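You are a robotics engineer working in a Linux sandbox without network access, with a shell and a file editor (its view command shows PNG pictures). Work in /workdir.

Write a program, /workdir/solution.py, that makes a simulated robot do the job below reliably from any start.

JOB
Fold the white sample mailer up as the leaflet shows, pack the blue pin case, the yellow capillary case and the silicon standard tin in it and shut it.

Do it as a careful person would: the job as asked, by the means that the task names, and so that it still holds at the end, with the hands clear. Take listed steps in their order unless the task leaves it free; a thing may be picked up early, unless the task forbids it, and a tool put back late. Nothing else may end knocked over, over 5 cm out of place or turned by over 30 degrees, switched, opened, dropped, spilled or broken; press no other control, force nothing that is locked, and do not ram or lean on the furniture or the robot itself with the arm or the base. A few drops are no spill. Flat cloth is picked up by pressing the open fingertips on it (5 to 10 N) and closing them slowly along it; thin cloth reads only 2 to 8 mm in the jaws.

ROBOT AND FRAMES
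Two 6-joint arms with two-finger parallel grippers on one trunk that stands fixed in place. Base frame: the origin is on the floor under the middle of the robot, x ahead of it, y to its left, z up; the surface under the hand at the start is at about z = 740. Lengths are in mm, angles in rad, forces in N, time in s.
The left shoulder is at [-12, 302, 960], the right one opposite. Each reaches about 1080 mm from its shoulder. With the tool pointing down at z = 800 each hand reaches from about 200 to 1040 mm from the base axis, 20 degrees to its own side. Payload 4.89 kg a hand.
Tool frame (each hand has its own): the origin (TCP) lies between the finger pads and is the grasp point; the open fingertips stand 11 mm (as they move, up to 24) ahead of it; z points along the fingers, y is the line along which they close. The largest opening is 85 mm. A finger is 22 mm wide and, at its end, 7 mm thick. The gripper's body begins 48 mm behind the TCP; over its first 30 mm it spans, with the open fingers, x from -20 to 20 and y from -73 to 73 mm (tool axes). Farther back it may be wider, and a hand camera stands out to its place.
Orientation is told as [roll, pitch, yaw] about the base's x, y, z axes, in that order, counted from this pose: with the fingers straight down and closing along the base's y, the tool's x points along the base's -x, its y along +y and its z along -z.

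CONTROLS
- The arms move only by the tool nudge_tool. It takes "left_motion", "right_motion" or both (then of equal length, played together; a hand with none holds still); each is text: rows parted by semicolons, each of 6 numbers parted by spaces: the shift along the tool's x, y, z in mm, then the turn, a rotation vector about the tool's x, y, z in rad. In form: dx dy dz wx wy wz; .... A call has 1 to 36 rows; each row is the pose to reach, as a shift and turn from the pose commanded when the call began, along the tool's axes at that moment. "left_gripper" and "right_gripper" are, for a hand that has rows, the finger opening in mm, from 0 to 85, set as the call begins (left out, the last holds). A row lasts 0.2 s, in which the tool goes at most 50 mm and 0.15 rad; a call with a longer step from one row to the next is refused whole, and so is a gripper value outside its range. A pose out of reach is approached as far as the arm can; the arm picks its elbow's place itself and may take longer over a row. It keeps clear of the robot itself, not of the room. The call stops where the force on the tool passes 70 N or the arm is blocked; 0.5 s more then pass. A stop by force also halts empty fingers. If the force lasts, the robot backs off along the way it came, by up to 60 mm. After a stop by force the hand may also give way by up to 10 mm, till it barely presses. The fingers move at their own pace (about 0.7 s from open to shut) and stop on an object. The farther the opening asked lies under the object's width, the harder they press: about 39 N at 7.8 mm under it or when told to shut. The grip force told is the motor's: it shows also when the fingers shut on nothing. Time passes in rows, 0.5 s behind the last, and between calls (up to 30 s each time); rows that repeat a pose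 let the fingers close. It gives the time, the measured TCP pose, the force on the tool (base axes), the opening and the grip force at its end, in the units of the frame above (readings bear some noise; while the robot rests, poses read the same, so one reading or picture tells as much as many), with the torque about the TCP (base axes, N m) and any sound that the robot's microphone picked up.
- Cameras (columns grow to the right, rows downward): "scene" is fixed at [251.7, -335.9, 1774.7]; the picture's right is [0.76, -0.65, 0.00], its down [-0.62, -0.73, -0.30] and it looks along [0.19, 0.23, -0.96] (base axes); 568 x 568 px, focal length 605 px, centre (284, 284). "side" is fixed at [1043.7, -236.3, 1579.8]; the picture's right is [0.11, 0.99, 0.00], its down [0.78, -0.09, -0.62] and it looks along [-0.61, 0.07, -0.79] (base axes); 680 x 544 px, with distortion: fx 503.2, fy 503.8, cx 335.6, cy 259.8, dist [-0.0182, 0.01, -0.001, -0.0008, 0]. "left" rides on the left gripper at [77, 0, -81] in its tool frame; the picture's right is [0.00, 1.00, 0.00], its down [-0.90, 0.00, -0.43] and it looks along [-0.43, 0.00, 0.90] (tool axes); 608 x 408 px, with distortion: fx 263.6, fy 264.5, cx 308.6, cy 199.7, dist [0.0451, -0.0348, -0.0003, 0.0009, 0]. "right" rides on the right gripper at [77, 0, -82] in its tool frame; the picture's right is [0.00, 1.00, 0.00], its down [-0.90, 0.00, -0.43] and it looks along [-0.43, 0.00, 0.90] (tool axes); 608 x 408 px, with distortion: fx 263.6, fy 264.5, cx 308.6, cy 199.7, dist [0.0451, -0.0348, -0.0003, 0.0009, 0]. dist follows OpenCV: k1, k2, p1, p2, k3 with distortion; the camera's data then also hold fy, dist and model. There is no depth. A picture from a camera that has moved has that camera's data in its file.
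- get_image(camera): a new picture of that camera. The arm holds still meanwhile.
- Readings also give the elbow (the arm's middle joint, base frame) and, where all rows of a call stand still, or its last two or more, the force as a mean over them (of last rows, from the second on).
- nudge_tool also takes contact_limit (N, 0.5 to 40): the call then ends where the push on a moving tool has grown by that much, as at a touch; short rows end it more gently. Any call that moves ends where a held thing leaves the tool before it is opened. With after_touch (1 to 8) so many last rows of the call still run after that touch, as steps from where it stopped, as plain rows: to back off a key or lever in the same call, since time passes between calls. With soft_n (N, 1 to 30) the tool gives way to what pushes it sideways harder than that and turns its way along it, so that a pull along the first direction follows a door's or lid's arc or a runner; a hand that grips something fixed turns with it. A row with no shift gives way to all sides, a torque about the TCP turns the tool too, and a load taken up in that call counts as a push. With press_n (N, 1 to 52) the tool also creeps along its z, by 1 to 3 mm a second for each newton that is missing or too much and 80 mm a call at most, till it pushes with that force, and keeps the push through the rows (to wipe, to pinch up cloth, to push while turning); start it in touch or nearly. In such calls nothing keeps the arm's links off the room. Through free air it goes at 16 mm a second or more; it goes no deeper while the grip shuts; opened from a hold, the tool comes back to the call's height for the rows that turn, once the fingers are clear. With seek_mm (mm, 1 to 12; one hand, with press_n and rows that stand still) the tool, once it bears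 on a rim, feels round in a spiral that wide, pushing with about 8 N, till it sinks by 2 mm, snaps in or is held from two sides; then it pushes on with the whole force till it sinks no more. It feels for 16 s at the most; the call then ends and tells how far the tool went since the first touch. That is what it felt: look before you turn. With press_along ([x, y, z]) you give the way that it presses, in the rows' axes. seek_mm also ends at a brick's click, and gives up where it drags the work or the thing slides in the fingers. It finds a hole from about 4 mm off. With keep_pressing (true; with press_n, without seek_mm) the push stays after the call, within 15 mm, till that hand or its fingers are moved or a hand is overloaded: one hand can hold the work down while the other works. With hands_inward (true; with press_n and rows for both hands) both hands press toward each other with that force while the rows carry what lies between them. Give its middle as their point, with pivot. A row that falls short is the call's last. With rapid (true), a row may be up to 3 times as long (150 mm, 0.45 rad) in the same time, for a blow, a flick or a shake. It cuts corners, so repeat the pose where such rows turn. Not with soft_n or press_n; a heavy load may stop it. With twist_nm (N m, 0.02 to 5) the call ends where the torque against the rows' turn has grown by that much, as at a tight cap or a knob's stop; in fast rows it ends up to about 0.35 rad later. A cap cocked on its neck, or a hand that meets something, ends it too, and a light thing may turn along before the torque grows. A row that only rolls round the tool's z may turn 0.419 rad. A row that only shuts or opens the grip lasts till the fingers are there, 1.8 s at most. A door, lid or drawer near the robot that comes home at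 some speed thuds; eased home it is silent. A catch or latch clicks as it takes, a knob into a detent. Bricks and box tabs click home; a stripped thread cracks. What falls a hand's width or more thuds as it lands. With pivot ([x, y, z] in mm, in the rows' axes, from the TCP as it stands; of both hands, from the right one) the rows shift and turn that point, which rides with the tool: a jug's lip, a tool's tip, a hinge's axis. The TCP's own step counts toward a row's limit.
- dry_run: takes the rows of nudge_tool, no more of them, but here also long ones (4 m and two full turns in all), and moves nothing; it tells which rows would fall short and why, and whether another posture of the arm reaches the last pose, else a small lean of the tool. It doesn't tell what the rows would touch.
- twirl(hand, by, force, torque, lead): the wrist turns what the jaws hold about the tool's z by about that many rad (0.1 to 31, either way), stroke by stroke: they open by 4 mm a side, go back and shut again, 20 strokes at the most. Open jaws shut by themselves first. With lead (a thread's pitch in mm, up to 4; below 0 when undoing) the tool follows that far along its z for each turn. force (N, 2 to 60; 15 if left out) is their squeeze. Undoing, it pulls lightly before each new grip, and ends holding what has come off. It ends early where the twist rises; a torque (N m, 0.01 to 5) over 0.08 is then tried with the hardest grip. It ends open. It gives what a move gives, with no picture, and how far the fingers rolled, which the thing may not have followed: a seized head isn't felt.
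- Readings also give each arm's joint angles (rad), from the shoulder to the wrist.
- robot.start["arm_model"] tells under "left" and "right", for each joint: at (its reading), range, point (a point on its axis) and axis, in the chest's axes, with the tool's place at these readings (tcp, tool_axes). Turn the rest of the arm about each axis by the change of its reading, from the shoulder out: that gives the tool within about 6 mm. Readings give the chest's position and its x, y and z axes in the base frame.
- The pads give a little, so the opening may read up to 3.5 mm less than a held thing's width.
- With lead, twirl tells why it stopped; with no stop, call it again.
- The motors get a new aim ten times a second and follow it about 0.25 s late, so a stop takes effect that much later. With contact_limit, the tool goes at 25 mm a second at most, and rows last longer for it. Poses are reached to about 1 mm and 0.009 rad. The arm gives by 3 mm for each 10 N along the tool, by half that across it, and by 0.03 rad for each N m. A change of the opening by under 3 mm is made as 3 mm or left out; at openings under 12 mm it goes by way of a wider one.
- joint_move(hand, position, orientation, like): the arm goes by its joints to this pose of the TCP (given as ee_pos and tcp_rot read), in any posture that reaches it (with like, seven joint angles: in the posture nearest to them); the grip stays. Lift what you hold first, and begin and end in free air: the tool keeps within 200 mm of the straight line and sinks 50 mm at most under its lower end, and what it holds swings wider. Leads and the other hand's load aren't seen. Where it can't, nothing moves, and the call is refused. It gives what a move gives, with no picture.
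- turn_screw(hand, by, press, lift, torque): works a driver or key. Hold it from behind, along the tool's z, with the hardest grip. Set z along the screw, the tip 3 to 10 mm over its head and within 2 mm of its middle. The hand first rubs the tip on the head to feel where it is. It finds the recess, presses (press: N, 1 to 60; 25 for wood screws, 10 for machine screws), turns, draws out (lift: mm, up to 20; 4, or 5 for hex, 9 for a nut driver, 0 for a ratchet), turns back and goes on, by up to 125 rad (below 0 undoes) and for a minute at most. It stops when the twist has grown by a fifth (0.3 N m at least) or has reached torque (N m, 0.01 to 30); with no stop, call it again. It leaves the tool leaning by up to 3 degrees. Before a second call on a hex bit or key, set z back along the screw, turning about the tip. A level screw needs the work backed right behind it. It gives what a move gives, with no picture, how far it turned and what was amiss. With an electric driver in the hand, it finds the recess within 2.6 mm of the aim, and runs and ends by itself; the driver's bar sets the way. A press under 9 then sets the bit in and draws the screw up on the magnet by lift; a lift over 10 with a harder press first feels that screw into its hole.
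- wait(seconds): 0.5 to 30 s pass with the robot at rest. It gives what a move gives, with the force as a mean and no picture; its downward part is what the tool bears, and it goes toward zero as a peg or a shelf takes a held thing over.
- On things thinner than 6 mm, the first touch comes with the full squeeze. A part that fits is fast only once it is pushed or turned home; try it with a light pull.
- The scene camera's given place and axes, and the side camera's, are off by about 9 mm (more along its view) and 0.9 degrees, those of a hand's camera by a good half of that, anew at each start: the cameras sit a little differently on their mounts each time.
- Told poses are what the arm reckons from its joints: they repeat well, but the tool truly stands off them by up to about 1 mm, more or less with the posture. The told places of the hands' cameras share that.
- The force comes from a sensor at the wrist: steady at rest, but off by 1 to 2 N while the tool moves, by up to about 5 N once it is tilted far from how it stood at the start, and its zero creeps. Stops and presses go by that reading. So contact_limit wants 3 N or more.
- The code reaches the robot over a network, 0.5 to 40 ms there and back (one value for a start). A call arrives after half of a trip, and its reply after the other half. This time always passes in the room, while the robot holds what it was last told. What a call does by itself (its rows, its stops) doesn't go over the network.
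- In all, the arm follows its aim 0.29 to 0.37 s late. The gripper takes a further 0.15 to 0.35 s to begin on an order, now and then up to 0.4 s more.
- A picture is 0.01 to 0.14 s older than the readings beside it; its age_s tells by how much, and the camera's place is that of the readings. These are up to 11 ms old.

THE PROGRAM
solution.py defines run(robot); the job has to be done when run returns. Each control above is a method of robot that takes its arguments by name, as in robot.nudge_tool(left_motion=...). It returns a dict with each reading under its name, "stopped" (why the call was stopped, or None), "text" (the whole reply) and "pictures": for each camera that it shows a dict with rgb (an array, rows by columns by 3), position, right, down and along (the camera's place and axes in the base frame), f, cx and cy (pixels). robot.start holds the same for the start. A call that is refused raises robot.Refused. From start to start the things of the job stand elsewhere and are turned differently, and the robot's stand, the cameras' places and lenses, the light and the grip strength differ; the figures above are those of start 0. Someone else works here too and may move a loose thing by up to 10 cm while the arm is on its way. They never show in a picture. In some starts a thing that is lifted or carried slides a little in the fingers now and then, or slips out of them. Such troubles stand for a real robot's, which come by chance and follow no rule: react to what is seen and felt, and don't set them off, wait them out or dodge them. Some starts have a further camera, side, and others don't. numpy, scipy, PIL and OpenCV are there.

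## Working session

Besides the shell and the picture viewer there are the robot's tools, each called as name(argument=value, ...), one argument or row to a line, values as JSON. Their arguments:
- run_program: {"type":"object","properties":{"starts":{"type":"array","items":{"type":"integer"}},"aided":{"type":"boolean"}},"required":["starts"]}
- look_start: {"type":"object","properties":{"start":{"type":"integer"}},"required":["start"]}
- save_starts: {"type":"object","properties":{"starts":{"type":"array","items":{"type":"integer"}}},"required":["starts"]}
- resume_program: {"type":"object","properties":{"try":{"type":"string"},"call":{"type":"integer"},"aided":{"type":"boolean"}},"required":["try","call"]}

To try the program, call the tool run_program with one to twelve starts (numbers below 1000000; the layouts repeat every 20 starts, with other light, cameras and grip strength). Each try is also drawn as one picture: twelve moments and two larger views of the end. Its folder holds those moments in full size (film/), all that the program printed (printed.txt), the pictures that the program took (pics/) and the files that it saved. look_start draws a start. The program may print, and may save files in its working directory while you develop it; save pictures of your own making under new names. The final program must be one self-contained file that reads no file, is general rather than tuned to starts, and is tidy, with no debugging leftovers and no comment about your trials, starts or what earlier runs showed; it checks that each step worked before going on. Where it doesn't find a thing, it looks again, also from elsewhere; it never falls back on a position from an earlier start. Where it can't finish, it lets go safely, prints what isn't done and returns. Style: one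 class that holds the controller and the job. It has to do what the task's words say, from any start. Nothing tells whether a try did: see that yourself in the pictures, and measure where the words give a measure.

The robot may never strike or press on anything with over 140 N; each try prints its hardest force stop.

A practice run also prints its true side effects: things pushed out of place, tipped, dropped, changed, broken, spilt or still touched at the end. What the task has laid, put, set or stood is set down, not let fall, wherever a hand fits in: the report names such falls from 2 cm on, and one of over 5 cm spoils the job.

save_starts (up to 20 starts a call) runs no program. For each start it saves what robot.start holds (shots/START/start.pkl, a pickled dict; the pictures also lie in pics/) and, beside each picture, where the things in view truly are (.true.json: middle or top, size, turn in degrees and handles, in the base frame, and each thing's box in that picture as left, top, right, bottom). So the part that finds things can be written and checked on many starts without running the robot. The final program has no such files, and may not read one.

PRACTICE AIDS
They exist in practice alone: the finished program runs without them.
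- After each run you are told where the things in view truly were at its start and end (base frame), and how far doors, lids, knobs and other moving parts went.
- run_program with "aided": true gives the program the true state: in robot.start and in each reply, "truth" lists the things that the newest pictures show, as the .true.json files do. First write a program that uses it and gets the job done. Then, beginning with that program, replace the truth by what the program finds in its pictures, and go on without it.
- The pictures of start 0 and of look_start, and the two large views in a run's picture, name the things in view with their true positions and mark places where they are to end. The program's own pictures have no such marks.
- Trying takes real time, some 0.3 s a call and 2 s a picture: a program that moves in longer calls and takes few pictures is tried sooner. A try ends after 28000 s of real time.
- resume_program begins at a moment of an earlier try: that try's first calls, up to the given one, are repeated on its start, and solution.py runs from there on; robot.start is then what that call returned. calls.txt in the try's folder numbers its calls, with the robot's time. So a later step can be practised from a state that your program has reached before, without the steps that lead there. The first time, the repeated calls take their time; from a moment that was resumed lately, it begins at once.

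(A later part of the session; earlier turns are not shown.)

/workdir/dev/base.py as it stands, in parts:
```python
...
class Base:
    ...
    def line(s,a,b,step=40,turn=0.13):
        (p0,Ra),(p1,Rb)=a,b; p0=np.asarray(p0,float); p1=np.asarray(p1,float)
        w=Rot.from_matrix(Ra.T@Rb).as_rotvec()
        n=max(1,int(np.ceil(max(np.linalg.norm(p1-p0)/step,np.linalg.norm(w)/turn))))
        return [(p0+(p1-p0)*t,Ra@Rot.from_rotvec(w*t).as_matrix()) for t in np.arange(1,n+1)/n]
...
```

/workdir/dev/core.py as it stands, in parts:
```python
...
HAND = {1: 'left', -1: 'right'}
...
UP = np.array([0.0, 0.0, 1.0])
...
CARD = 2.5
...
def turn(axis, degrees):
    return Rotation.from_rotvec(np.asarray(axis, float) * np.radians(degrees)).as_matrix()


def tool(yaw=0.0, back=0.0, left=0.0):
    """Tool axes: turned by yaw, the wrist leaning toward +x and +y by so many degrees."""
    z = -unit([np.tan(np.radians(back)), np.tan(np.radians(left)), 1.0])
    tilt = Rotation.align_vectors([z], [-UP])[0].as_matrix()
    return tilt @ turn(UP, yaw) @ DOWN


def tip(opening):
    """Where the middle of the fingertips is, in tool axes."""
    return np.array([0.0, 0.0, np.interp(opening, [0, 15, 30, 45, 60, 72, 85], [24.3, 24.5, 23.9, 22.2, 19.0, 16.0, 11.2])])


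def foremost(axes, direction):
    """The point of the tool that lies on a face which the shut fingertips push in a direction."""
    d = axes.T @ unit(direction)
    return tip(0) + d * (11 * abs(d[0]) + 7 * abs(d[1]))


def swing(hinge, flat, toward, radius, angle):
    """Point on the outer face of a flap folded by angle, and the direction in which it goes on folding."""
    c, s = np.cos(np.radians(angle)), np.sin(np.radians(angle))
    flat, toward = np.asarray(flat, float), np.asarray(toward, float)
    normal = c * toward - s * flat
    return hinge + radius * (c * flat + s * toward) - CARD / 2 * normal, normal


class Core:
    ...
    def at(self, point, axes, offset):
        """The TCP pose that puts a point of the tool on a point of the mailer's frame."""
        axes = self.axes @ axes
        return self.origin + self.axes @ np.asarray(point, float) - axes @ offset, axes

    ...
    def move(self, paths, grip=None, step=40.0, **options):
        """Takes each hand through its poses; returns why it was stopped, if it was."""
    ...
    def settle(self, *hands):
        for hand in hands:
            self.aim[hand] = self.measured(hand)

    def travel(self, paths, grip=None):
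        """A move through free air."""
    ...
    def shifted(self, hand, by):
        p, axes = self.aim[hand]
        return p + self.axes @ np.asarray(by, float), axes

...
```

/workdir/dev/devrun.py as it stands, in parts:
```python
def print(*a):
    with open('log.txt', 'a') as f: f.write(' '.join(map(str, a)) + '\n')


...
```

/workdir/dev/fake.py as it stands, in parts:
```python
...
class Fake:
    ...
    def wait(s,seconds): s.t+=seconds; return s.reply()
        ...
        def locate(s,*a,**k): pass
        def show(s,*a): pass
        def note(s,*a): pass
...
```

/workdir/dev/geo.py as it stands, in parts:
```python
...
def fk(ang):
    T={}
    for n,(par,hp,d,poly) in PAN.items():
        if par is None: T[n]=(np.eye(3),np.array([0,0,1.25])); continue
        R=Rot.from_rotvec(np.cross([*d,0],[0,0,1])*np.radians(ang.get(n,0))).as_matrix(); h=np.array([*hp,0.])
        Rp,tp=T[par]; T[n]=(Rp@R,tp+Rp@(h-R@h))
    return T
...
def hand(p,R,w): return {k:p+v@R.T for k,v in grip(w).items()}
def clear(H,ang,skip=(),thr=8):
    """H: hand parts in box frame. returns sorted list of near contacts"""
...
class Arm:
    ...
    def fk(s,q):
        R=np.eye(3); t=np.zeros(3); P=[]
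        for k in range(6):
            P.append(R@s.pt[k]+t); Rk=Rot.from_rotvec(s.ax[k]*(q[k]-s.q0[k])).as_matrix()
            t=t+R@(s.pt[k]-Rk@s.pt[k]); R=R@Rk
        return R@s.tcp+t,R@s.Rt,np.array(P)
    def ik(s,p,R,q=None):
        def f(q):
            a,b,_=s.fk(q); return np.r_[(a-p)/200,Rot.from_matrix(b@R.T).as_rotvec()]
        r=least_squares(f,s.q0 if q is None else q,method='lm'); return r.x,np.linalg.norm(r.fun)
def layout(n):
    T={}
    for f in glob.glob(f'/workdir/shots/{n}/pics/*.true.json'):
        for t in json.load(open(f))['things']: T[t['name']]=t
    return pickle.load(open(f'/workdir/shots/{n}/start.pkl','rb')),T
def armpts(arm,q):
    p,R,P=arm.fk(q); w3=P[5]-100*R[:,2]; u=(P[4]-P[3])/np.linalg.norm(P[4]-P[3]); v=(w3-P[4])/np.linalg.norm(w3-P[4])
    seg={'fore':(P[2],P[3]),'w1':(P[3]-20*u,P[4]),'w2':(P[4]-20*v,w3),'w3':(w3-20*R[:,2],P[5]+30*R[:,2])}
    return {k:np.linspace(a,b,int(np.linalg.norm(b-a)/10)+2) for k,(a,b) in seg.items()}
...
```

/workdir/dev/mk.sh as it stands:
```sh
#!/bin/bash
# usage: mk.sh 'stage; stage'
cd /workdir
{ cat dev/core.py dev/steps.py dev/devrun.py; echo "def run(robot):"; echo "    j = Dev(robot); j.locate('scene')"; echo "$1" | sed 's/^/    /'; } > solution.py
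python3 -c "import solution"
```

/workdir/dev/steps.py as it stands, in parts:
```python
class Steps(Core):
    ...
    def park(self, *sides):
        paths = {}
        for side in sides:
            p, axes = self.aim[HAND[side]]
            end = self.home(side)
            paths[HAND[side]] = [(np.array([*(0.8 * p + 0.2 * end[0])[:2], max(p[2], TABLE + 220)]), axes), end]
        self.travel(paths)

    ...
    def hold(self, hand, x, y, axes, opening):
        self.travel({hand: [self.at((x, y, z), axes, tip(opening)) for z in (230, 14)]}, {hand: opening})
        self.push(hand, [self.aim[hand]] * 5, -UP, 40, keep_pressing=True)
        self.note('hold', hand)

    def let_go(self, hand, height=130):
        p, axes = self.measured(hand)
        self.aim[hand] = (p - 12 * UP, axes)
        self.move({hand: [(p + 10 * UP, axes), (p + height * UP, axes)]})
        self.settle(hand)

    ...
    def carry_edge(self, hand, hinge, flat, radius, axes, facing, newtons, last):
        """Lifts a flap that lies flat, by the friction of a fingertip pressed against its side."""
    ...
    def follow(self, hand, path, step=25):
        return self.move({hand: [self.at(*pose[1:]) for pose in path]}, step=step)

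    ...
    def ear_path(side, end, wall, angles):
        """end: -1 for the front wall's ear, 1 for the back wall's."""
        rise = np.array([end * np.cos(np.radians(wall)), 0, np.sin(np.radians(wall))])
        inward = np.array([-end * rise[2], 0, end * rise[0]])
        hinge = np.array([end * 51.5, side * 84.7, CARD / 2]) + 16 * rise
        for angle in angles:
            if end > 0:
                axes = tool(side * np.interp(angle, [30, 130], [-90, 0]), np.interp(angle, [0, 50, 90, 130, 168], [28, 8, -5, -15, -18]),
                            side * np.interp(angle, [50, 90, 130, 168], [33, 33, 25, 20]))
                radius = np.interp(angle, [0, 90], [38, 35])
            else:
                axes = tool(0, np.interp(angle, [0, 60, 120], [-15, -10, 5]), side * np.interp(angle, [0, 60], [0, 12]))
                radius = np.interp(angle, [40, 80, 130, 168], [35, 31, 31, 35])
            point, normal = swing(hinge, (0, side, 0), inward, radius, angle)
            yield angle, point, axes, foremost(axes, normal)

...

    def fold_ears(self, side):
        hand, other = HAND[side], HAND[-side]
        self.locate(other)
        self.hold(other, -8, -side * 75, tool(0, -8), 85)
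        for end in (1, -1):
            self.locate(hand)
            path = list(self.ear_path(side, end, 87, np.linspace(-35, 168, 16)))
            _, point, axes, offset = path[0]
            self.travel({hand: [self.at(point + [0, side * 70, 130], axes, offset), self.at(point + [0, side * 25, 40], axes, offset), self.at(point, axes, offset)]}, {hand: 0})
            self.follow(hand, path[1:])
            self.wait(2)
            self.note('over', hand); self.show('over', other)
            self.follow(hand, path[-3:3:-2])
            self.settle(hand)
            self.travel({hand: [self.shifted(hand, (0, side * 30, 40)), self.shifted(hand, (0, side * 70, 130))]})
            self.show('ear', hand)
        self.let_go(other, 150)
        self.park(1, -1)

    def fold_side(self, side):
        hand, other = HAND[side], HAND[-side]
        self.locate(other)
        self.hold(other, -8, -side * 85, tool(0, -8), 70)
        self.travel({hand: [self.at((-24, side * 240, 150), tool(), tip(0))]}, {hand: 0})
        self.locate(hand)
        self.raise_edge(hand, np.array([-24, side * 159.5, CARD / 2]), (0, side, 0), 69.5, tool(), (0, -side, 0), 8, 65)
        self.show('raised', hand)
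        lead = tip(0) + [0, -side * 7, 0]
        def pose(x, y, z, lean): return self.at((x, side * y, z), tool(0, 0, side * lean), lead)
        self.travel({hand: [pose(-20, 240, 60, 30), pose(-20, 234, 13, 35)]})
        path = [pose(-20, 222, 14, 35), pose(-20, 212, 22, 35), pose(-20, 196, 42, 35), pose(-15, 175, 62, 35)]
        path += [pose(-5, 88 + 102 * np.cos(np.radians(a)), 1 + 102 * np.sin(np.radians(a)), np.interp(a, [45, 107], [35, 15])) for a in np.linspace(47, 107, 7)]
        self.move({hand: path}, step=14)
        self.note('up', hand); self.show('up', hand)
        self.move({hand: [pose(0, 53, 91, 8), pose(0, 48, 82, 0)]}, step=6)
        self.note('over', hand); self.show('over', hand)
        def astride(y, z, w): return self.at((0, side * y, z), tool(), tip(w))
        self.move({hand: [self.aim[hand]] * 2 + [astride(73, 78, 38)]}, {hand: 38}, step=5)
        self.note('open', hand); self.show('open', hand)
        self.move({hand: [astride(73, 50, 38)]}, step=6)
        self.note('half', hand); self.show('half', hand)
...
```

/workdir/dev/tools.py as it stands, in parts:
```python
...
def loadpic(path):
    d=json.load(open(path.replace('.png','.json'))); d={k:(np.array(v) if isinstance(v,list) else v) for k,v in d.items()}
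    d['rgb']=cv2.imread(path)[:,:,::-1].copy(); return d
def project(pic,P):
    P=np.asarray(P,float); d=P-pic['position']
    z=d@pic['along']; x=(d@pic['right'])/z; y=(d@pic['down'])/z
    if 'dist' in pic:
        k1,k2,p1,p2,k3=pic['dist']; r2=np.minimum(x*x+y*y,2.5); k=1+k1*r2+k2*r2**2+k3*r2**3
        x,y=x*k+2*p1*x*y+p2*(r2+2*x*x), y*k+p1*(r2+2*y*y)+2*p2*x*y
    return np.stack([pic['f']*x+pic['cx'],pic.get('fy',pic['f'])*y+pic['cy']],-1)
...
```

```bash
cd /workdir; cat runs/$(ls runs | tail -1)/log.txt
```

```text
loc t=45 [470.0, 17.0, 741.0] -89.0  lFroEar=-7 rFroEar=-7
loc t=45 [470.0, 17.0, 741.0] -89.0  lFroEar=-7 rFroEar=-7
   hold l F [-3.8  5.1 38.2] w 86.0
loc t=54 [470.0, 17.0, 741.0] -89.0  Frow=84 lFroEar=-7 rFroEar=-7
   touch r F [0.  1.  2.4] w 0.0 [231.1 -78.1   0.2]
   edge r F [ 0.  -5.5  4.1] w 0.0 [231.9 -70.6   0.2]
   arc r F [ 1.6 -4.9 -0.9] w 0.0 [228.4 -69.4  35.2]
 arc t=63 [470.0, 17.0, 741.0] -88.0  Bacw=8 Frow=84 lFroEar=-7 Lid=5 rFroEar=-7
   arc r F [ 1.5 -6.8  2.1] w 0.0 [ 22.4 -70.8 178.6]
 arc t=69 [471.0, 17.0, 741.0] -88.0  Bacw=89 Frow=84 lFroEar=-7 Lid=9 rFroEar=-7
   arc r F [-0.1 -4.1  0.3] w 0.0 [155.3 -68.  145.3]
 arc t=72 [471.0, 17.0, 741.0] -88.0  Bacw=50 Frow=84 lFroEar=-7 Lid=2 rFroEar=-7 TucFla=2
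 raised t=73 [471.0, 17.0, 741.0] -88.0  Bacw=36 Frow=84 lFroEar=-7 rFroEar=-7
loc t=79 [470.0, 17.0, 742.0] -88.0  Bacw=36 Frow=84 lFroEar=-7 rFroEar=-7
   hold l F [-6.9  5.8 37.8] w 63.7
loc t=85 [470.0, 17.0, 742.0] -88.0  lFroEar=-7
   over r F [ 3.4 -2.4  6.1] w 0.0
 over t=100 [469.0, 17.0, 741.0] -88.0  Bacw=143 Frow=84 lBacEar=-15 lFroEar=-7 rBacEar=-15
 end t=108 [469.0, 17.0, 742.0] -88.0  lFroEar=-7 rFroEar=-7
loc t=108 [469.0, 17.0, 742.0] -88.0  lFroEar=-7 rFroEar=-7
   hold l F [-5.7  5.1 38. ] w 85.6
loc t=113 [469.0, 17.0, 741.0] -88.0  Bacw=83 Frow=84 lFroEar=-7 rFroEar=-7
   over r F [  0.2 -10.9   1.4] w 0.0
 over t=125 [476.0, 30.0, 743.0] -84.0 1 Bacw=85 Frow=84 lFroEar=-7 rBacEar=131 rFroEar=-7 rLidWin=56
 ear t=129 [475.0, 29.0, 741.0] -85.0  Bacw=84 Frow=84 lFroEar=-7 rBacEar=73 rLidWin=29
loc t=129 [475.0, 29.0, 741.0] -85.0  Bacw=84 Frow=84 lFroEar=-7 rBacEar=73 rLidWin=29
   over r F [ 1.2 -1.1 -0.6] w 0.0
 over t=139 [476.0, 29.0, 741.0] -84.0  Bacw=83 Frow=75 lFroEar=-7 rBacEar=73 rFroEar=165 rLidWin=28
 ear t=144 [476.0, 29.0, 741.0] -84.0  Bacw=83 Frow=70 lFroEar=-7 rFroEar=82 rLidWin=28
loc t=147 [475.0, 28.0, 741.0] -84.0  lFroEar=-7 rBacEar=73 rFroEar=82 rLidWin=28
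   hold r F [-1.8 -2.3 35.1] w 85.6
loc t=152 [469.0, 27.0, 741.0] -85.0  Bacw=82 Frow=79 lFroEar=-7 rBacEar=73 rFroEar=84 rLidWin=28
   over l F [ 0.1  1.4 -0.1] w 0.0
 over t=164 [469.0, 27.0, 741.0] -85.0  Bacw=75 Frow=79 lBacEar=162 lFroEar=-7 lLidWin=93 rBacEar=73 rFroEar=84
 ear t=170 [469.0, 27.0, 741.0] -85.0  Bacw=79 Frow=80 lBacEar=91 lLidWin=51 rBacEar=73 rFroEar=84 rLidWin=22
loc t=170 [469.0, 27.0, 741.0] -85.0  Bacw=79 Frow=80 lBacEar=91 lLidWin=51 rBacEar=73 rFroEar=84 rLidWin=22
   over l F [3.5 1.9 0.6] w 0.0
 over t=180 [471.0, 27.0, 741.0] -86.0  Bacw=74 Frow=92 lBacEar=91 lFroEar=172 rBacEar=73 rFroEar=84
 ear t=183 [471.0, 27.0, 741.0] -86.0  Bacw=74 Frow=92 lFroEar=97 lLidWin=49 rBacEar=73 rFroEar=84 rLidWin=22
 end t=186 [470.0, 27.0, 741.0] -86.0  lBacEar=91 lFroEar=97 lLidWin=49 rBacEar=73 rFroEar=84 rLidWin=22
```

```bash
cd /workdir; ls runs/021_start12/pics/*.png | tr '\n' ' '; cat > dev/sheet.py <<'E'
import sys,cv2,numpy as np,glob
# sheet.py run name[:x0,y0,x1,y1] ...  -> /tmp/s.png
run=glob.glob('/workdir/runs/'+sys.argv[1]+'*')[0]; ims=[]; H=int(sys.argv[2]); cols=int(sys.argv[3])
for a in sys.argv[4:]:
    n,*c=a.split(':'); f=sorted(glob.glob(f'{run}/pics/{n}*.png'))[0]; im=cv2.imread(f)
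    if c: x0,y0,x1,y1=map(int,c[0].split(',')); im=im[y0:y1,x0:x1]
    im=cv2.resize(im,None,fx=H/im.shape[0],fy=H/im.shape[0],interpolation=cv2.INTER_CUBIC); cv2.putText(im,f.split('/')[-1][:-4],(4,14),0,0.5,(0,255,255),1); ims.append(im)
W=max(i.shape[1] for i in ims); ims=[np.pad(i,((0,0),(0,W-i.shape[1]),(0,0))) for i in ims]
while len(ims)%cols: ims.append(ims[0]*0)
cv2.imwrite('/tmp/s.png',np.vstack([np.hstack(ims[k:k+cols]) for k in range(0,len(ims),cols)]))
E
```

```text
runs/021_start12/pics/034_scene.png runs/021_start12/pics/035_left.png runs/021_start12/pics/040_right.png runs/021_start12/pics/046_scene.png runs/021_start12/pics/049_scene.png runs/021_start12/pics/051_scene.png runs/021_start12/pics/053_left.png runs/021_start12/pics/054_scene.png runs/021_start12/pics/058_left.png runs/021_start12/pics/062_right.png runs/021_start12/pics/067_left.png runs/021_start12/pics/068_scene.png runs/021_start12/pics/074_left.png runs/021_start12/pics/075_right.png runs/021_start12/pics/076_scene.png runs/021_start12/pics/077_left.png runs/021_start12/pics/080_right.png runs/021_start12/pics/086_left.png runs/021_start12/pics/087_scene.png runs/021_start12/pics/090_right.png runs/021_start12/pics/091_scene.png runs/021_start12/pics/092_right.png runs/021_start12/pics/097_left.png runs/021_start12/pics/098_scene.png runs/021_start12/pics/101_right.png runs/021_start12/pics/102_scene.png runs/021_start12/pics/105_right.png runs/021_start12/pics/109_left.png runs/021_start12/pics/114_right.png runs/021_start12/pics/115_scene.png runs/021_start12/pics/118_left.png runs/021_start12/pics/119_scene.png runs/021_start12/pics/120_left.png runs/021_start12/pics/125_right.png runs/021_start12/pics/126_scene.png runs/021_start12/pics/129_left.png runs/021_start12/pics/130_scene.png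 runs/021_start12/pics/133_left.png runs/021_start12/pics/134_right.png runs/021_start12/pics/135_scene.png 
```

```bash
cd /workdir; python3 dev/sheet.py 021 408 2 080 086 114 133
```

```text
(no output)
```

View /tmp/s.png

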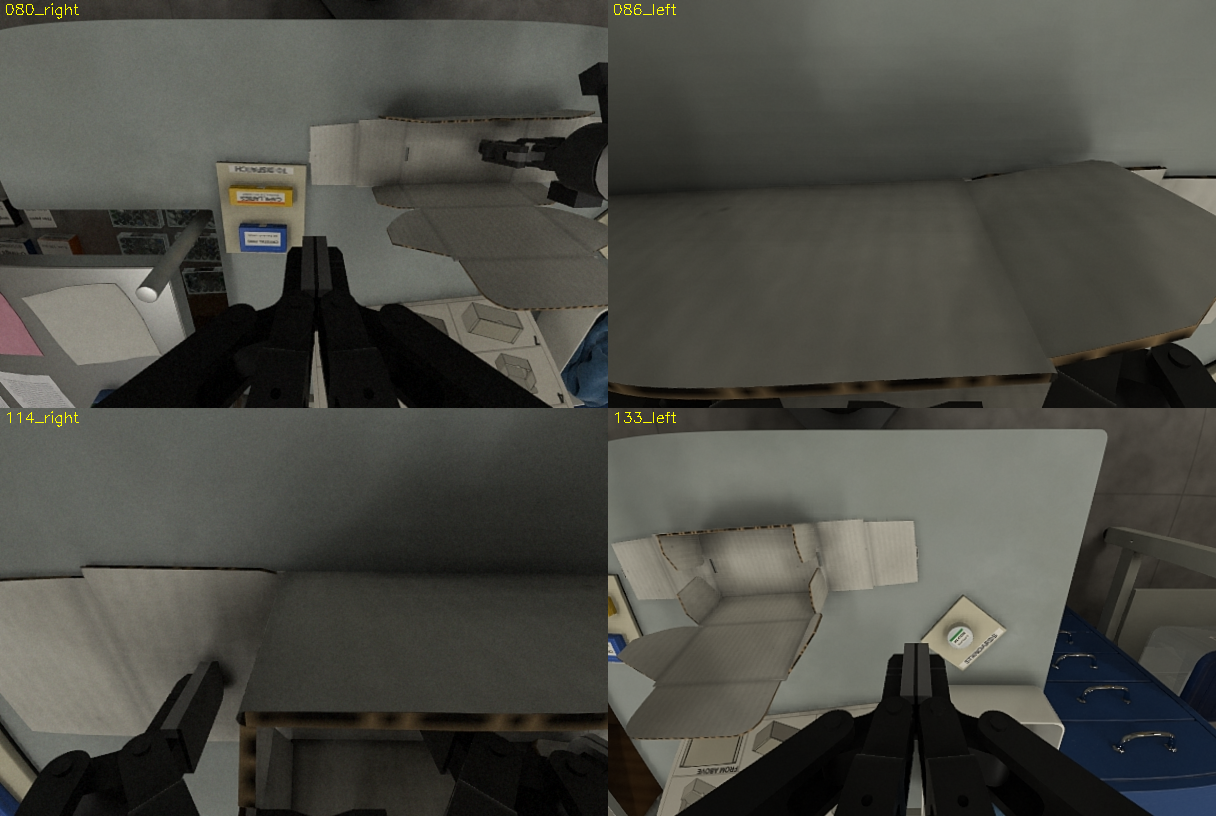

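```bash
cd /workdir/dev; cat > /tmp/c.py <<'E'
import sys; sys.path.insert(0,'/workdir/dev')
exec(open('core.py').read()+open('steps.py').read())
import geo
for a,pt,ax,off in Steps.ear_path(-1,1,87,np.linspace(-35,168,16)):
    H=geo.hand(pt-ax@off,ax,0)
    print(round(a),np.round(pt),geo.clear(H,dict(front=84,back=83,beR=max(a,0),feR=-7),skip=(('pad','beR'),),thr=10)[:6])
E
python3 /tmp/c.py; grep -n "" /workdir/runs/021_start12/calls.txt | sed -n '60,68p'
```

```text
-35 [  75. -115.   16.] [(np.float64(7.1), 'pad', 'table'), (np.float64(8.9), 'link', 'wingR')]
-21 [  67. -120.   16.] [(np.float64(7.5), 'pad', 'table')]
-8 [  59. -122.   17.] [(np.float64(2.7), 'link', 'beR'), (np.float64(8.0), 'pad', 'table')]
6 [  50. -122.   17.] [(np.float64(-1.2), 'link', 'beR'), (np.float64(8.8), 'pad', 'table'), (np.float64(9.0), 'pad', 'outR')]
19 [  41. -120.   18.] [(np.float64(-1.2), 'link', 'beR'), (np.float64(7.3), 'pad', 'outR'), (np.float64(9.5), 'pad', 'table')]
33 [  33. -116.   18.] [(np.float64(-1.2), 'link', 'beR'), (np.float64(7.6), 'body', 'wingR'), (np.float64(7.8), 'pad', 'outR')]
46 [  27. -111.   19.] [(np.float64(-0.7), 'link', 'beR'), (np.float64(7.1), 'body', 'wingR'), (np.float64(8.4), 'pad', 'outR')]
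60 [  22. -104.   19.] [(np.float64(-1.1), 'link', 'beR'), (np.float64(8.8), 'pad', 'outR'), (np.float64(9.1), 'body', 'wingR')]
73 [ 19. -96.  19.] [(np.float64(-0.2), 'link', 'beR'), (np.float64(9.2), 'pad', 'outR')]
87 [ 17. -88.  19.] [(np.float64(0.6), 'link', 'beR'), (np.float64(9.5), 'pad', 'outR')]
100 [ 18. -80.  19.] [(np.float64(1.2), 'link', 'beR')]
114 [ 20. -72.  19.] [(np.float64(1.6), 'link', 'beR')]
127 [ 24. -64.  19.] [(np.float64(1.9), 'link', 'beR')]
141 [ 29. -58.  18.] [(np.float64(2.8), 'link', 'beR')]
154 [ 36. -54.  18.] [(np.float64(3.7), 'link', 'beR')]
168 [ 44. -51.  18.] [(np.float64(4.6), 'link', 'beR'), (np.float64(8.3), 'pad', 'back')]
60:60 108.4 s get_image
61:61 108.5 s get_image
62:62 111.3 s nudge_tool
63:63 112.8 s nudge_tool
64:64 112.9 s get_image
65:65 117.1 s nudge_tool
66:66 122.0 s nudge_tool
67:67 124.6 s wait
68:68 124.6 s get_image
```

```bash
cd /workdir/dev; python3 - <<'E'
s=open('steps.py').read()
a=s.index("            if end > 0:"); b=s.index("            else:\n                axes = tool(0, np.interp(angle, [0, 60, 120]")
s=s[:a]+'''            if end > 0:
                axes = tool(side * np.interp(angle, [45, 120], [-90, 0]), np.interp(angle, [-30, 0, 25, 50, 90, 160], [18, 12, -4, -16, -14, -18]),
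                            side * np.interp(angle, [50, 90, 130, 160], [37, 27, 15, 8]))
                radius = np.interp(angle, [30, 90], [40, 33])
'''+s[b:]
open('steps.py','w').write(s)
E
cat > /tmp/c.py <<'E'
import sys; sys.path.insert(0,'/workdir/dev')
exec(open('core.py').read()+open('steps.py').read())
import geo
def f(l): return ' '.join('%s-%s %.0f'%(a,b,d) for d,a,b in l)
for a,pt,ax,off in Steps.ear_path(-1,1,87,np.linspace(-30,160,15)):
    H=geo.hand(pt-ax@off,ax,0)
    print(round(a),np.round(pt),'|',f(geo.clear(H,dict(front=86,back=90,beR=max(a,0),feR=-7),skip=(('pad','beR'),('link','beR'),('pad','table')),thr=22)[:6]))
E
python3 /tmp/c.py
```

```text
-30 [  73. -119.   16.] | link-table 12
-16 [  65. -123.   17.] | link-table 13 pad-outR 15 link-outR 19
-3 [  56. -125.   17.] | pad-outR 9 link-table 14 link-outR 16
11 [  46. -124.   18.] | pad-outR 8 link-outR 15 link-table 16 body-wingR 21 pad-topR 22 link-topR 22
24 [  37. -122.   18.] | pad-outR 8 link-outR 14 link-table 17 link-topR 21 pad-topR 21 body-wingR 22
38 [  29. -116.   18.] | pad-outR 8 link-outR 13 link-table 16
51 [  24. -109.   19.] | pad-outR 8 link-outR 14 link-table 16
65 [  20. -101.   19.] | pad-outR 10 link-outR 16 link-table 19
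79 [ 19. -93.  19.] | pad-outR 10 link-outR 16 link-table 18 body-wingR 20 pad-base 20
92 [ 19. -85.  19.] | pad-outR 10 pad-base 15 link-outR 16 body-wingR 18 link-table 18 pad-back 21
106 [ 20. -77.  19.] | pad-outR 11 pad-base 13 link-outR 17 link-table 19 link-base 21 body-wingR 21
119 [ 23. -70.  19.] | pad-base 12 pad-outR 12 link-outR 17 link-base 18 link-table 20 pad-back 21
133 [ 27. -63.  19.] | pad-base 12 pad-outR 15 link-base 18 link-outR 18 pad-back 20 link-table 20
146 [ 33. -58.  18.] | pad-base 12 pad-back 16 link-base 18 link-back 19 pad-outR 20 link-table 21
160 [ 40. -54.  18.] | pad-back 11 pad-base 12 link-back 13 link-lid 16 body-lid 17 body-wingR 17
```

```bash
cd /workdir/dev; python3 - <<'E'
s=open('steps.py').read()
s=s.replace("+ 16 * rise","+ 14 * rise")
a=s.index("    def fold_ears")
s=s[:a]+'''    def fold_ears(self, side):
        hand, other = HAND[side], HAND[-side]
        self.locate(other)
        self.hold(other, 30, -side * 75, tool(0, -8), 85)
        for end in (1, -1):
            self.locate(hand)
            path = list(self.ear_path(side, end, 85, np.linspace(-30, 160 if end > 0 else 165, 16)))
            _, point, axes, offset = path[0]
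            above = ([45, side * 25, 160], [20, side * 10, 50]) if end > 0 else ([-15, side * 10, 130], [-10, side * 5, 40])
            self.travel({hand: [self.at(point + shift, axes, offset) for shift in (*above, 0)]}, {hand: 0})
            self.follow(hand, path[1:])
            self.wait(2)
            self.note('over', hand); self.show('over', other)
            self.follow(hand, path[-3:6:-2])
            self.settle(hand)
            self.travel({hand: [self.shifted(hand, (-10 * (end > 0), side * 15, 30)), self.shifted(hand, (-30 * (end > 0), side * 40, 110))]})
            if end > 0:
                self.travel({hand: [self.at((-50, side * 150, 150), tool(), tip(0))]})
            self.show('ear', hand)
        if side > 0:
            self.set_walls(side)
        self.let_go(other, 150)
        self.park(1, -1)

    def set_walls(self, side):
        hand = HAND[side]
        axes = tool(0, -10, side * 10)
        self.travel({hand: [self.at((x, side * 65, z), axes, foremost(axes, (1, 0, 0))) for x, z in ((-100, 130), (-90, 55), (-70, 55), (-52, 55), (-70, 55), (-85, 55), (-90, 130))]})
        self.show('front', hand)
        axes = tool(0, 0, side * 12)
        self.travel({hand: [self.at((x, side * y, z), axes, foremost(axes, (-1, 0, 0))) for x, y, z in
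                            ((-20, 175, 170), (120, 175, 170), (120, 122, 125), (85, 122, 125), (58, 122, 125), (85, 122, 125), (100, 175, 160))]})
        self.show('back', hand)

    def fold_side(self, side):
        hand, other = HAND[side], HAND[-side]
        self.locate(other)
        self.hold(other, -8, -side * 8, tool(0, -8), 85)
        self.travel({hand: [self.at((-60, side * 215, 150), tool(), tip(0))]}, {hand: 0})
        self.locate(hand)
        self.carry_edge(hand, np.array([-46, side * 88, CARD / 2]), (0, side, 0), 122, tool(), (1, 0, 0), 5.5, 78)
        self.travel({hand: [self.shifted(hand, (-5, side * 30, 40))]})
        self.show('raised', hand)
        self.let_go(other, 110)
        self.hold(other, -8, -side * 75, tool(0, -8), 85)
        self.locate(hand)
        axes, lead = tool(0, 0, side * 15), tip(45) + [0, -side * 29.5, 0]
        path = [swing(np.array([0, side * 88, CARD / 2]), (0, side, 0), UP, np.interp(a, [25, 80], [128, 100]), a)[0] for a in np.linspace(22, 90, 10)]
        self.travel({hand: [self.at(path[0] + [0, side * 25, z], axes, lead) for z in (90, 0)]}, {hand: 45})
        self.move({hand: [self.at(p, axes, lead) for p in path]}, step=14)
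        self.note('up', hand); self.show('up', hand)
        for angles in ((10, 20, 30, 40, 50), (60, 70, 80, 90, 100)):
            path = [swing(np.array([0, side * 88, 69.25]), UP, (0, -side, 0), 32, a)[0] for a in angles]
            self.move({hand: [self.at(p, axes, lead) for p in path]}, step=6)
            self.note('over', hand); self.show('over', hand)
        for y, z, opening, lean in ((63, 48, 37, 8), (64, 34, 29, 0), (68, 22, 23, 0), (74, 14, 16, 0), (80, 12, 8, 0)):
            self.move({hand: [self.at((0, side * y, z), tool(0, 0, side * lean), tip(opening) + [0, -side * opening / 2, 0])] * 3}, {hand: opening}, step=5)
            self.note('pinch', hand); self.show('pinch', hand)
        self.move({hand: [self.aim[hand]] * 4}, {hand: 30})
        self.travel({hand: [self.shifted(hand, (0, 0, 120))]})
        self.show('free', hand)
        self.let_go(other, 150)
        self.park(1, -1)
'''
open('steps.py','w').write(s)
E
python3 fake.py "j.park(1,-1); j.fold_ears(-1); j.fold_ears(1); j.fold_side(-1); j.fold_side(1)"; cd ..
sed -n '54,59p' runs/021_start12/calls.txt
dev/mk.sh "j.fold_ears(-1)
j.fold_ears(1)
j.show('end','left','right')
j.fold_side(-1)
j.show('end','left','right')"
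```

```text
0(-32) t=184 fold_ears(-1) joint -5 r2@20 | fold_side(-1) joint -0 r2@111 | fold_side(-1) armhand 24 @99 | fold_side(1) armhand 25 @152
1(11) t=182 fold_side(-1) armhand 24 @98 | fold_side(1) armhand 24 @150
2(16) t=182 fold_side(-1) armhand 24 @98 | fold_side(1) armhand 24 @150
3(1) t=182 fold_ears(-1) joint 6 r2@21 | fold_side(-1) joint 6 r2@87 | fold_side(-1) armhand 24 @99 | fold_side(1) armhand 24 @151
4(-8) t=182 fold_ears(-1) joint 6 r2@20 | fold_side(-1) joint 10 r2@110 | fold_side(-1) armhand 24 @98 | fold_side(1) armhand 24 @150
5(0) t=182 fold_side(-1) armhand 24 @98 | fold_side(1) armhand 24 @150
6(4) t=182 fold_ears(1) joint 6 l2@55 | fold_side(-1) armhand 24 @98 | fold_side(1) armhand 24 @150
7(14) t=182 fold_ears(-1) joint 7 r2@25 | fold_ears(1) joint 3 l2@55 | fold_side(-1) armhand 24 @98 | fold_side(1) joint 4 l2@162 | fold_side(1) armhand 25 @150
8(-7) t=182 fold_ears(-1) joint 2 r2@20 | fold_side(-1) joint 7 r2@86 | fold_side(-1) armhand 24 @98 | fold_side(1) armhand 24 @150
9(7) t=182 fold_side(-1) armhand 24 @98 | fold_side(1) armhand 24 @150
10(17) t=182 fold_ears(1) joint -2 l2@55 | fold_side(-1) armhand 24 @98 | fold_side(1) joint 3 l2@138 | fold_side(1) armhand 24 @150
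11(4) t=183 fold_ears(1) joint 4 l2@56 | fold_side(-1) armhand 24 @99 | fold_side(1) joint 8 l2@138 | fold_side(1) armhand 24 @151
12(0) t=182 fold_side(-1) armhand 24 @98 | fold_side(1) armhand 24 @150
13(-50) t=187 fold_ears(-1) arms 23 w2w3@14 | fold_ears(-1) armhand 13 @24 | fold_ears(1) laundry  -30 l@48 | fold_side(-1) joint 10 r2@113 | fold_side(-1) arms 13 w2w3@101 | fold_side(-1) armhand -3 @101 | fold_side(1) laundry  -38 l@166 | fold_side(1) arms 10 w2w3@178 | fold_side(1) armhand 2 @176
14(2) t=181 fold_side(-1) armhand 24 @98 | fold_side(1) armhand 24 @150
15(32) t=184 fold_ears(1) joint -2 l2@56 | fold_side(-1) dispatch 2 r@91 | fold_side(-1) armhand 24 @99 | fold_side(1) joint -7 l2@164 | fold_side(1) armhand 24 @152
16(18) t=183 fold_ears(1) joint -3 l2@56 | fold_side(-1) armhand 24 @99 | fold_side(1) joint 2 l2@163 | fold_side(1) armhand 25 @151
17(-23) t=183 fold_ears(1) laundry  -12 l@45 | fold_side(-1) armhand 24 @99 | fold_side(1) armhand 25 @151
18(-29) t=184 fold_ears(-1) joint -2 r2@20 | fold_ears(1) laundry  -13 l@46 | fold_side(-1) joint -1 r2@111 | fold_side(-1) armhand 24 @99 | fold_side(1) armhand 24 @152
19(-27) t=183 fold_ears(-1) joint 9 r2@20 | fold_ears(1) joint 5 l2@60 | fold_side(-1) joint 3 r2@111 | fold_side(-1) armhand 24 @99 | fold_side(1) armhand 25 @151
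54 103.1 s nudge_tool
55 104.5 s nudge_tool
56 105.4 s nudge_tool
57 108.4 s nudge_tool
58 108.4 s get_image
59 108.4 s get_image
```

resume_program(
  try="021_start12",
  call=57,
  aided=true,
)

```text
start 12: the program ran to its end; ended at 249 s after 118 calls; force stops 0; side effects: none; picture: runs/022_start12/film.png
truly, at the start (base frame, mm): white sample mailer middle [466.0, 17.0, 741.0], turned -90.0 degrees; blue pin case middle [616.0, -293.0, 756.0], turned -92.0 degrees; white sample mailer inside top [470.0, 17.0, 743.0], turned -90.0 degrees; yellow capillary case middle [536.0, -290.0, 756.0], turned -92.0 degrees; silicon standard tin middle [590.0, 328.0, 756.0], turned 141.0 degrees; dispatch board middle [571.0, -291.0, 744.0], turned -92.0 degrees; lint-free cloth middle [716.0, -548.0, 851.0], its own corners [[811.0, -612.0, 851.0], [781.0, -458.0, 852.0], [626.0, -486.0, 853.0], [657.0, -640.0, 851.0]], 100% lying open; white sample mailer left lid wing middle [634.0, 120.0, 741.0], turned to 0.0 degrees (shut 90.0, open 0.0); white sample mailer left back ear middle [549.0, 125.0, 741.0], turned to 0.0 degrees (shut 90.0, open 0.0); standards board middle [597.0, 336.0, 744.0], turned 141.0 degrees; white sample mailer right inner wall middle [468.0, -179.0, 741.0], turned to -0.0 degrees (shut 90.0, open 0.0); white sample mailer left inner wall middle [464.0, 213.0, 741.0], turned to -0.0 degrees (shut 90.0, open 0.0); white sample mailer left wall top middle [465.0, 177.0, 741.0], turned to -0.0 degrees (shut 90.0, open 0.0); white sample mailer left outer wall middle [465.0, 139.0, 741.0], turned to -0.0 degrees (shut 90.0, open 0.0); white sample mailer right wall top middle [468.0, -143.0, 741.0], turned to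 -0.0 degrees (shut 90.0, open 0.0); white sample mailer lid middle [636.0, 18.0, 741.0], turned to -0.0 degrees (shut 90.0, open 0.0)
truly, at the end (base frame, mm): white sample mailer middle [473.0, 17.0, 741.0], turned -86.0 degrees; blue pin case middle [616.0, -293.0, 756.0], turned -92.0 degrees; white sample mailer inside top [477.0, 17.0, 743.0], turned -86.0 degrees; yellow capillary case middle [536.0, -290.0, 756.0], turned -92.0 degrees; silicon standard tin middle [590.0, 328.0, 756.0], turned 141.0 degrees; white sample mailer left lid wing middle [543.0, 124.0, 856.0], turned to 2.7 degrees (shut 90.0, open 0.0); white sample mailer right lid wing middle [556.0, -80.0, 856.0], turned to 1.4 degrees (shut 90.0, open 0.0); white sample mailer right inner wall middle [479.0, -85.0, 817.0], turned to 65.9 degrees (shut 90.0, open 0.0); white sample mailer right wall top middle [481.0, -114.0, 798.0], turned to 35.3 degrees (shut 90.0, open 0.0); white sample mailer tuck flap middle [567.0, 23.0, 935.0], turned to 1.0 degrees (shut 90.0, open 0.0); white sample mailer right outer wall middle [480.0, -93.0, 768.0], turned to 50.9 degrees (shut 90.0, open 0.0); white sample mailer right front ear middle [447.0, -70.0, 776.0], turned to 89.9 degrees (shut 90.0, open 0.0); white sample mailer left front ear middle [436.0, 103.0, 776.0], turned to 80.9 degrees (shut 90.0, open 0.0); white sample mailer left inner wall middle [461.0, 213.0, 742.0], turned to 0.4 degrees (shut 90.0, open 0.0); white sample mailer left back ear middle [504.0, 105.0, 778.0], turned to 87.2 degrees (shut 90.0, open 0.0); white sample mailer lid middle [550.0, 22.0, 857.0], turned to 1.0 degrees (shut 90.0, open 0.0)
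truly, parts that move: white sample mailer left lid wing turns from 90 (shut) to 0 (open) degrees: 0 at the start, 0 to 2.8 on the way, 2.7 at the end; white sample mailer left back ear turns from 90 (shut) to 0 (open) degrees: 0 at the start, -14.7 to 156.7 on the way, 87.2 at the end; white sample mailer right inner wall turns from 90 (shut) to 0 (open) degrees: -0 at the start, -0 to 119.5 on the way, 65.9 at the end; white sample mailer left inner wall turns from 90 (shut) to 0 (open) degrees: -0 at the start, -0 to 0.5 on the way, 0.4 at the end; white sample mailer left wall top turns from 90 (shut) to 0 (open) degrees: -0 at the start, -0.4 to 0.2 on the way, 0.2 at the end; white sample mailer left outer wall turns from 90 (shut) to 0 (open) degrees: -0 at the start, -0.1 to 0.1 on the way, -0 at the end; white sample mailer right wall top turns from 90 (shut) to 0 (open) degrees: -0 at the start, -0 to 69.4 on the way, 35.3 at the end; white sample mailer lid turns from 90 (shut) to 0 (open) degrees: -0 at the start, -0 to 9.4 on the way, 1 at the end
```

```bash
cd /workdir; cut -c1-200 runs/$(ls runs | tail -1)/log.txt
```

```text
loc t=108 [469.0, 17.0, 742.0] -88.0  lFroEar=-7 rFroEar=-7
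loc t=108 [469.0, 17.0, 742.0] -88.0  lFroEar=-7 rFroEar=-7
   hold l F [-7.7  2.4 38.2] w 85.6
loc t=113 [469.0, 17.0, 741.0] -88.0  Bacw=79 Frow=84 lFroEar=-7
   over r F [0.3 0.7 0.9] w 0.0
 over t=124 [469.0, 17.0, 741.0] -88.0  Bacw=72 Frow=84 lFroEar=-7 rBacEar=153 rFroEar=-7
 ear t=132 [469.0, 17.0, 741.0] -88.0  Bacw=72 Frow=84 lFroEar=-7 rFroEar=-7
loc t=132 [469.0, 17.0, 741.0] -88.0  Bacw=72 Frow=84 lFroEar=-7 rFroEar=-7
   over r F [ 2.1 -0.2  0.4] w 0.0
 over t=140 [472.0, 19.0, 741.0] -88.0  Bacw=72 Frow=76 lFroEar=-7 rBacEar=85 rFroEar=164
 ear t=143 [472.0, 19.0, 741.0] -88.0  Bacw=72 Frow=70 lFroEar=-7 rFroEar=80
loc t=148 [471.0, 19.0, 742.0] -88.0  lFroEar=-7 rBacEar=85 rFroEar=80
   hold r F [-9.3 -1.9 36. ] w 85.1
loc t=152 [471.0, 19.0, 742.0] -88.0  Bacw=73 Frow=70 rBacEar=86 rFroEar=80
   over l F [-0.5  0.6 -1.3] w 0.0
 over t=164 [471.0, 18.0, 742.0] -87.0  Bacw=74 Frow=70 lBacEar=156 lFroEar=-7 rBacEar=87 rFroEar=80
 ear t=171 [471.0, 18.0, 742.0] -87.0  Bacw=74 Frow=70 lFroEar=-7 rBacEar=87 rFroEar=80
loc t=171 [471.0, 18.0, 742.0] -87.0  Bacw=74 Frow=70 lFroEar=-7 rBacEar=87 rFroEar=80
   over l F [ 0.9 -0.4  0. ] w 0.0
 over t=179 [475.0, 17.0, 742.0] -88.0  Bacw=75 Frow=75 lBacEar=87 lFroEar=166 rBacEar=89 rFroEar=80
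 ear t=182 [475.0, 17.0, 742.0] -88.0  Bacw=76 Frow=68 lFroEar=80 rBacEar=89 rFroEar=80
 front t=185 [475.0, 17.0, 742.0] -88.0  Bacw=76 Frow=82 lBacEar=87 lFroEar=80 rBacEar=89 rFroEar=80
 back t=189 [475.0, 17.0, 742.0] -88.0  Bacw=76 Frow=82 lBacEar=87 lLidWin=3 rBacEar=90 rFroEar=80
 end t=192 [475.0, 17.0, 741.0] -88.0  lBacEar=87 lFroEar=80 lLidWin=3 rBacEar=86 rFroEar=80
loc t=192 [475.0, 17.0, 741.0] -88.0  lBacEar=87 lFroEar=80 lLidWin=3 rBacEar=86 rFroEar=80
   hold l F [-4.3  4.4 35.8] w 86.0
loc t=200 [475.0, 17.0, 741.0] -88.0  Bacw=76 Frow=82 lBacEar=87 lFroEar=80 lLidWin=3 rBacEar=85 rFroEar=80
   touch r F [ 0.6 -0.   1.1] w 0.0 [ -52.3 -209.9    0.1]
   edge r F [-4.6  0.1  3.3] w 0.0 [ -44.2 -209.8    0. ]
   arc r F [-3.7  1.  -0.7] w 0.0 [ -42.2 -207.6   23.4]
 arc t=210 [476.0, 17.0, 741.0] -87.0  Bacw=76 Frow=82 lBacEar=87 lFroEar=80 rBacEar=85 rFroEar=80 rInnw=3 rOutw=8 rwTop=4
   arc r F [-5.6 -1.8  2.3] w 0.0 [ -42.5 -115.   118.8]
 arc t=215 [476.0, 17.0, 741.0] -87.0  Bacw=76 Frow=82 lBacEar=87 lFroEar=80 rBacEar=85 rFroEar=85 rInnw=6 rOutw=70 rwTop=6
   arc r F [-3.3  1.1  0. ] w 0.0 [ -41.  -177.7   81.8]
 arc t=218 [476.0, 17.0, 741.0] -87.0  Bacw=76 Frow=82 lBacEar=87 lFroEar=80 rBacEar=85 rFroEar=85 rInnw=3 rOutw=38 rwTop=3
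 raised t=220 [476.0, 17.0, 741.0] -87.0  Bacw=76 Frow=82 lBacEar=87 lFroEar=80 rBacEar=85 rFroEar=85 rOutw=31
   hold l F [-6.1  4.5 36.8] w 85.6
loc t=226 [473.0, 17.0, 741.0] -86.0  Bacw=76 Frow=86 lBacEar=87 lFroEar=81 lLidWin=3
   up r F [ 0.8 -0.5  0.2] w 44.4
 up t=232 [473.0, 17.0, 741.0] -86.0  Frow=86 lBacEar=87 lFroEar=81 rBacEar=89 rFroEar=89 rInnw=5 rOutw=88 rwTop=6
   over r F [-0.  -1.6  2.6] w 44.4
 over t=234 [473.0, 17.0, 741.0] -86.0  Frow=86 lBacEar=87 lFroEar=81 rBacEar=91 rFroEar=93 rInnw=12 rOutw=90 rwTop=35
   over r F [1.1 0.1 4. ] w 44.9
 over t=235 [473.0, 17.0, 741.0] -86.0  Frow=86 lBacEar=87 lFroEar=81 rBacEar=93 rFroEar=92 rInnw=64 rOutw=90 rwTop=53
   pinch r F [1.4 0.8 3.1] w 37.3
 pinch t=237 [473.0, 17.0, 741.0] -86.0  Frow=86 lBacEar=87 lFroEar=81 rBacEar=89 rFroEar=92 rInnw=72 rOutw=88 rwTop=69
   pinch r F [0.4 1.3 2.5] w 29.7
 pinch t=238 [473.0, 17.0, 741.0] -86.0  Frow=86 lBacEar=87 lFroEar=81 rBacEar=89 rFroEar=91 rInnw=90 rOutw=89 rwTop=66
   pinch r F [0.2 2.5 2.8] w 23.9
 pinch t=240 [473.0, 17.0, 741.0] -86.0  Bacw=76 Frow=86 lBacEar=87 lFroEar=81 rBacEar=89 rFroEar=90 rInnw=103 rOutw=89 rwTop=63
   pinch r F [-0.1  4.1  4.9] w 16.8
 pinch t=242 [473.0, 17.0, 741.0] -86.0  Bacw=76 Frow=86 lBacEar=87 lFroEar=81 rBacEar=90 rFroEar=89 rInnw=110 rOutw=90 rwTop=62
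   pinch r F [2.1 0.9 0.5] w 9.9
 pinch t=243 [473.0, 17.0, 741.0] -86.0  Bacw=77 Frow=86 lBacEar=87 lFroEar=81 rBacEar=90 rFroEar=90 rInnw=120 rOutw=90 rwTop=60
 free t=246 [473.0, 17.0, 741.0] -86.0  Bacw=77 Frow=86 lBacEar=87 lFroEar=81 rInnw=66 rwTop=35
 end t=249 [473.0, 17.0, 741.0] -86.0  lBacEar=87 lFroEar=81 lLidWin=3 rFroEar=90 rInnw=66 rOutw=51 rwTop=35
```

```bash
cd /workdir/dev; cat > /tmp/c.py <<'E'
import sys; sys.path.insert(0,'/workdir/dev')
exec(open('core.py').read())
import geo, fake
np.set_printoptions(suppress=True)
st,T=geo.layout(12)
for h,s in (('left',1),('right',-1)):
    arm=geo.Arm(st,h); ax=tool(0,-8); p=np.array([470+30,17+s*75,742.5])-ax@tip(85)
    q,e=arm.ik(p,ax); P=arm.fk(q)[2]; print(h,np.round(P[2:]-[470,17,740]).tolist()); print({k:np.round(v[[0,-1]]-[470,17,740]).tolist() for k,v in geo.armpts(arm,q).items()})
E
python3 /tmp/c.py; cd ..; ls runs/022_start12/pics | grep png | tr '\n' ' ' | cut -c1-700
```

```text
left [[-214.0, 308.0, 585.0], [-44.0, 231.0, 241.0], [-96.0, 115.0, 241.0], [9.0, 75.0, 154.0]]
{'fore': [[-214.0, 308.0, 585.0], [-44.0, 231.0, 241.0]], 'w1': [[-36.0, 250.0, 241.0], [-96.0, 115.0, 241.0]], 'w2': [[-114.0, 124.0, 238.0], [-5.0, 75.0, 253.0]], 'w3': [[-8.0, 75.0, 273.0], [13.0, 75.0, 125.0]]}
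right [[-211.0, -325.0, 579.0], [-35.0, -233.0, 241.0], [-93.0, -121.0, 241.0], [9.0, -75.0, 154.0]]
{'fore': [[-211.0, -325.0, 579.0], [-35.0, -233.0, 241.0]], 'w1': [[-25.0, -251.0, 241.0], [-93.0, -121.0, 241.0]], 'w2': [[-111.0, -130.0, 238.0], [-5.0, -75.0, 253.0]], 'w3': [[-8.0, -75.0, 273.0], [13.0, -75.0, 125.0]]}
076_scene.png 077_left.png 080_right.png 086_left.png 087_scene.png 092_right.png 093_scene.png 094_right.png 099_left.png 100_scene.png 103_right.png 104_scene.png 107_right.png 111_left.png 116_right.png 117_scene.png 121_left.png 122_scene.png 123_left.png 127_right.png 128_scene.png 131_left.png 132_scene.png 134_left.png 135_scene.png 137_left.png 138_scene.png 141_left.png 142_right.png 143_scene.png 144_left.png 148_right.png 154_scene.png 156_scene.png 158_scene.png 161_right.png 162_scene.png 166_right.png 169_right.png 170_scene.png 172_right.png 173_scene.png 175_right.png 176_scene.png 178_right.png 179_scene.png 181_right.png 182_scene.png 184_right.png 185_scene.png 187_right.p
```

```bash
cd /workdir; python3 dev/sheet.py 022 420 2 080:400,40,608,250 111:0,20,230,250 094:380,20,608,300 123
```

```text
(no output)
```

View /tmp/s.png

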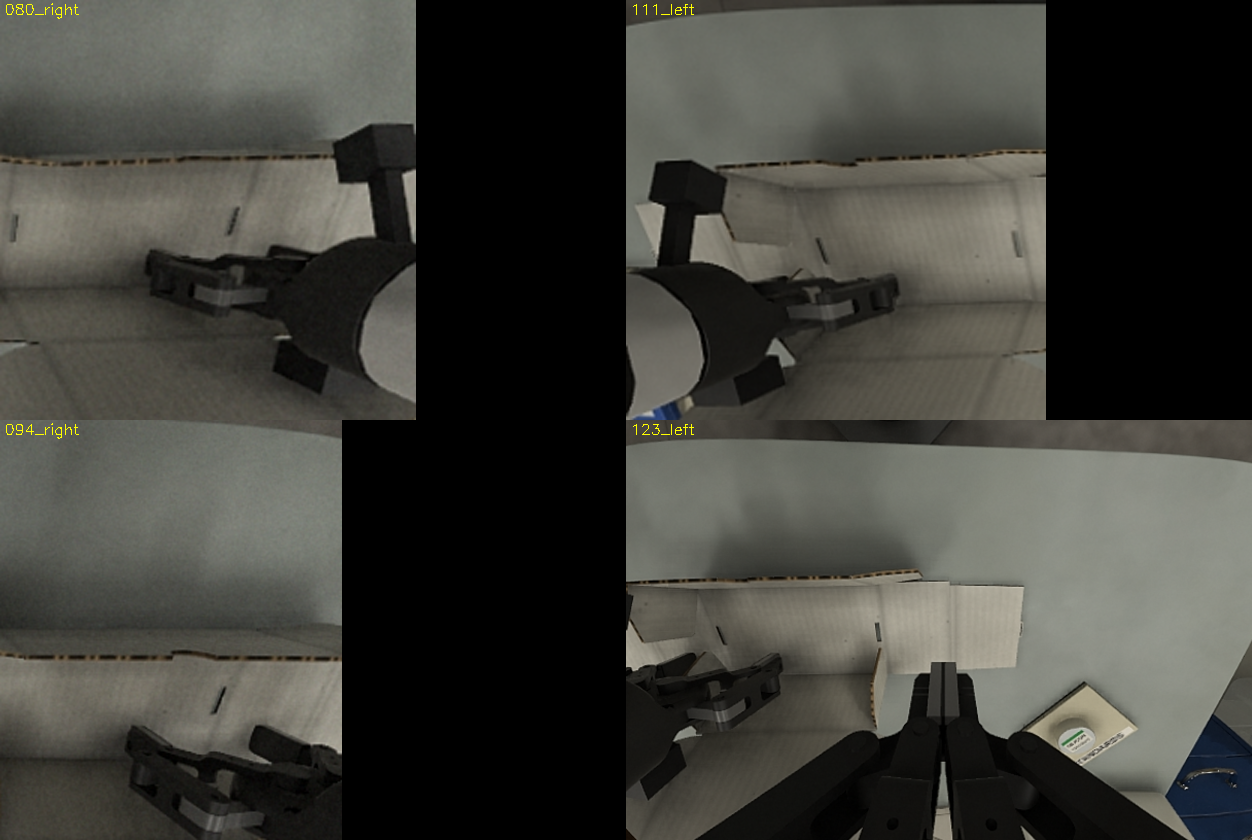

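```bash
cd /workdir/dev; cat > /tmp/c.py <<'E'
import sys; sys.path.insert(0,'/workdir/dev')
exec(open('core.py').read())
import geo, tools
np.set_printoptions(suppress=True)
out=[]
for name,o,hd,s,crop in (('080_right',[469,17],2,1,(480,40,608,260)),('111_left',[471,19],2,-1,(0,70,130,290))):
    pic=tools.loadpic('/workdir/runs/022_start12/pics/%s.png'%name); B=turn(UP,hd); ax=B@tool(0,-8); p=np.array([*o,743.5])+B@[30,s*75,0]-ax@tip(85)
    S=4; x0,y0,x1,y1=crop; im=cv2.resize(pic['rgb'][y0:y1,x0:x1,::-1],None,fx=S,fy=S,interpolation=cv2.INTER_CUBIC); im=(255*(im/255)**0.6).astype(np.uint8)
    P=lambda q:tuple(int(v) for v in (tools.project(pic,p+ax@np.array(q,float))-[x0,y0]+0.5)*S)
    for x in range(-80,101,20): cv2.line(im,P([x,0,-40]),P([x,0,-140]),(0,255,0),1); cv2.putText(im,str(x),P([x,0,-30]),0,0.4,(0,255,255),1)
    for z in range(-140,-39,20): cv2.line(im,P([-80,0,z]),P([100,0,z]),(255,128,0),1); cv2.putText(im,str(-z),P([-88,0,z]),0,0.4,(0,255,255),1)
    out.append(im)
cv2.imwrite('/tmp/s.png',np.hstack(out))
E
python3 /tmp/c.py
```

```text
(no output)
```

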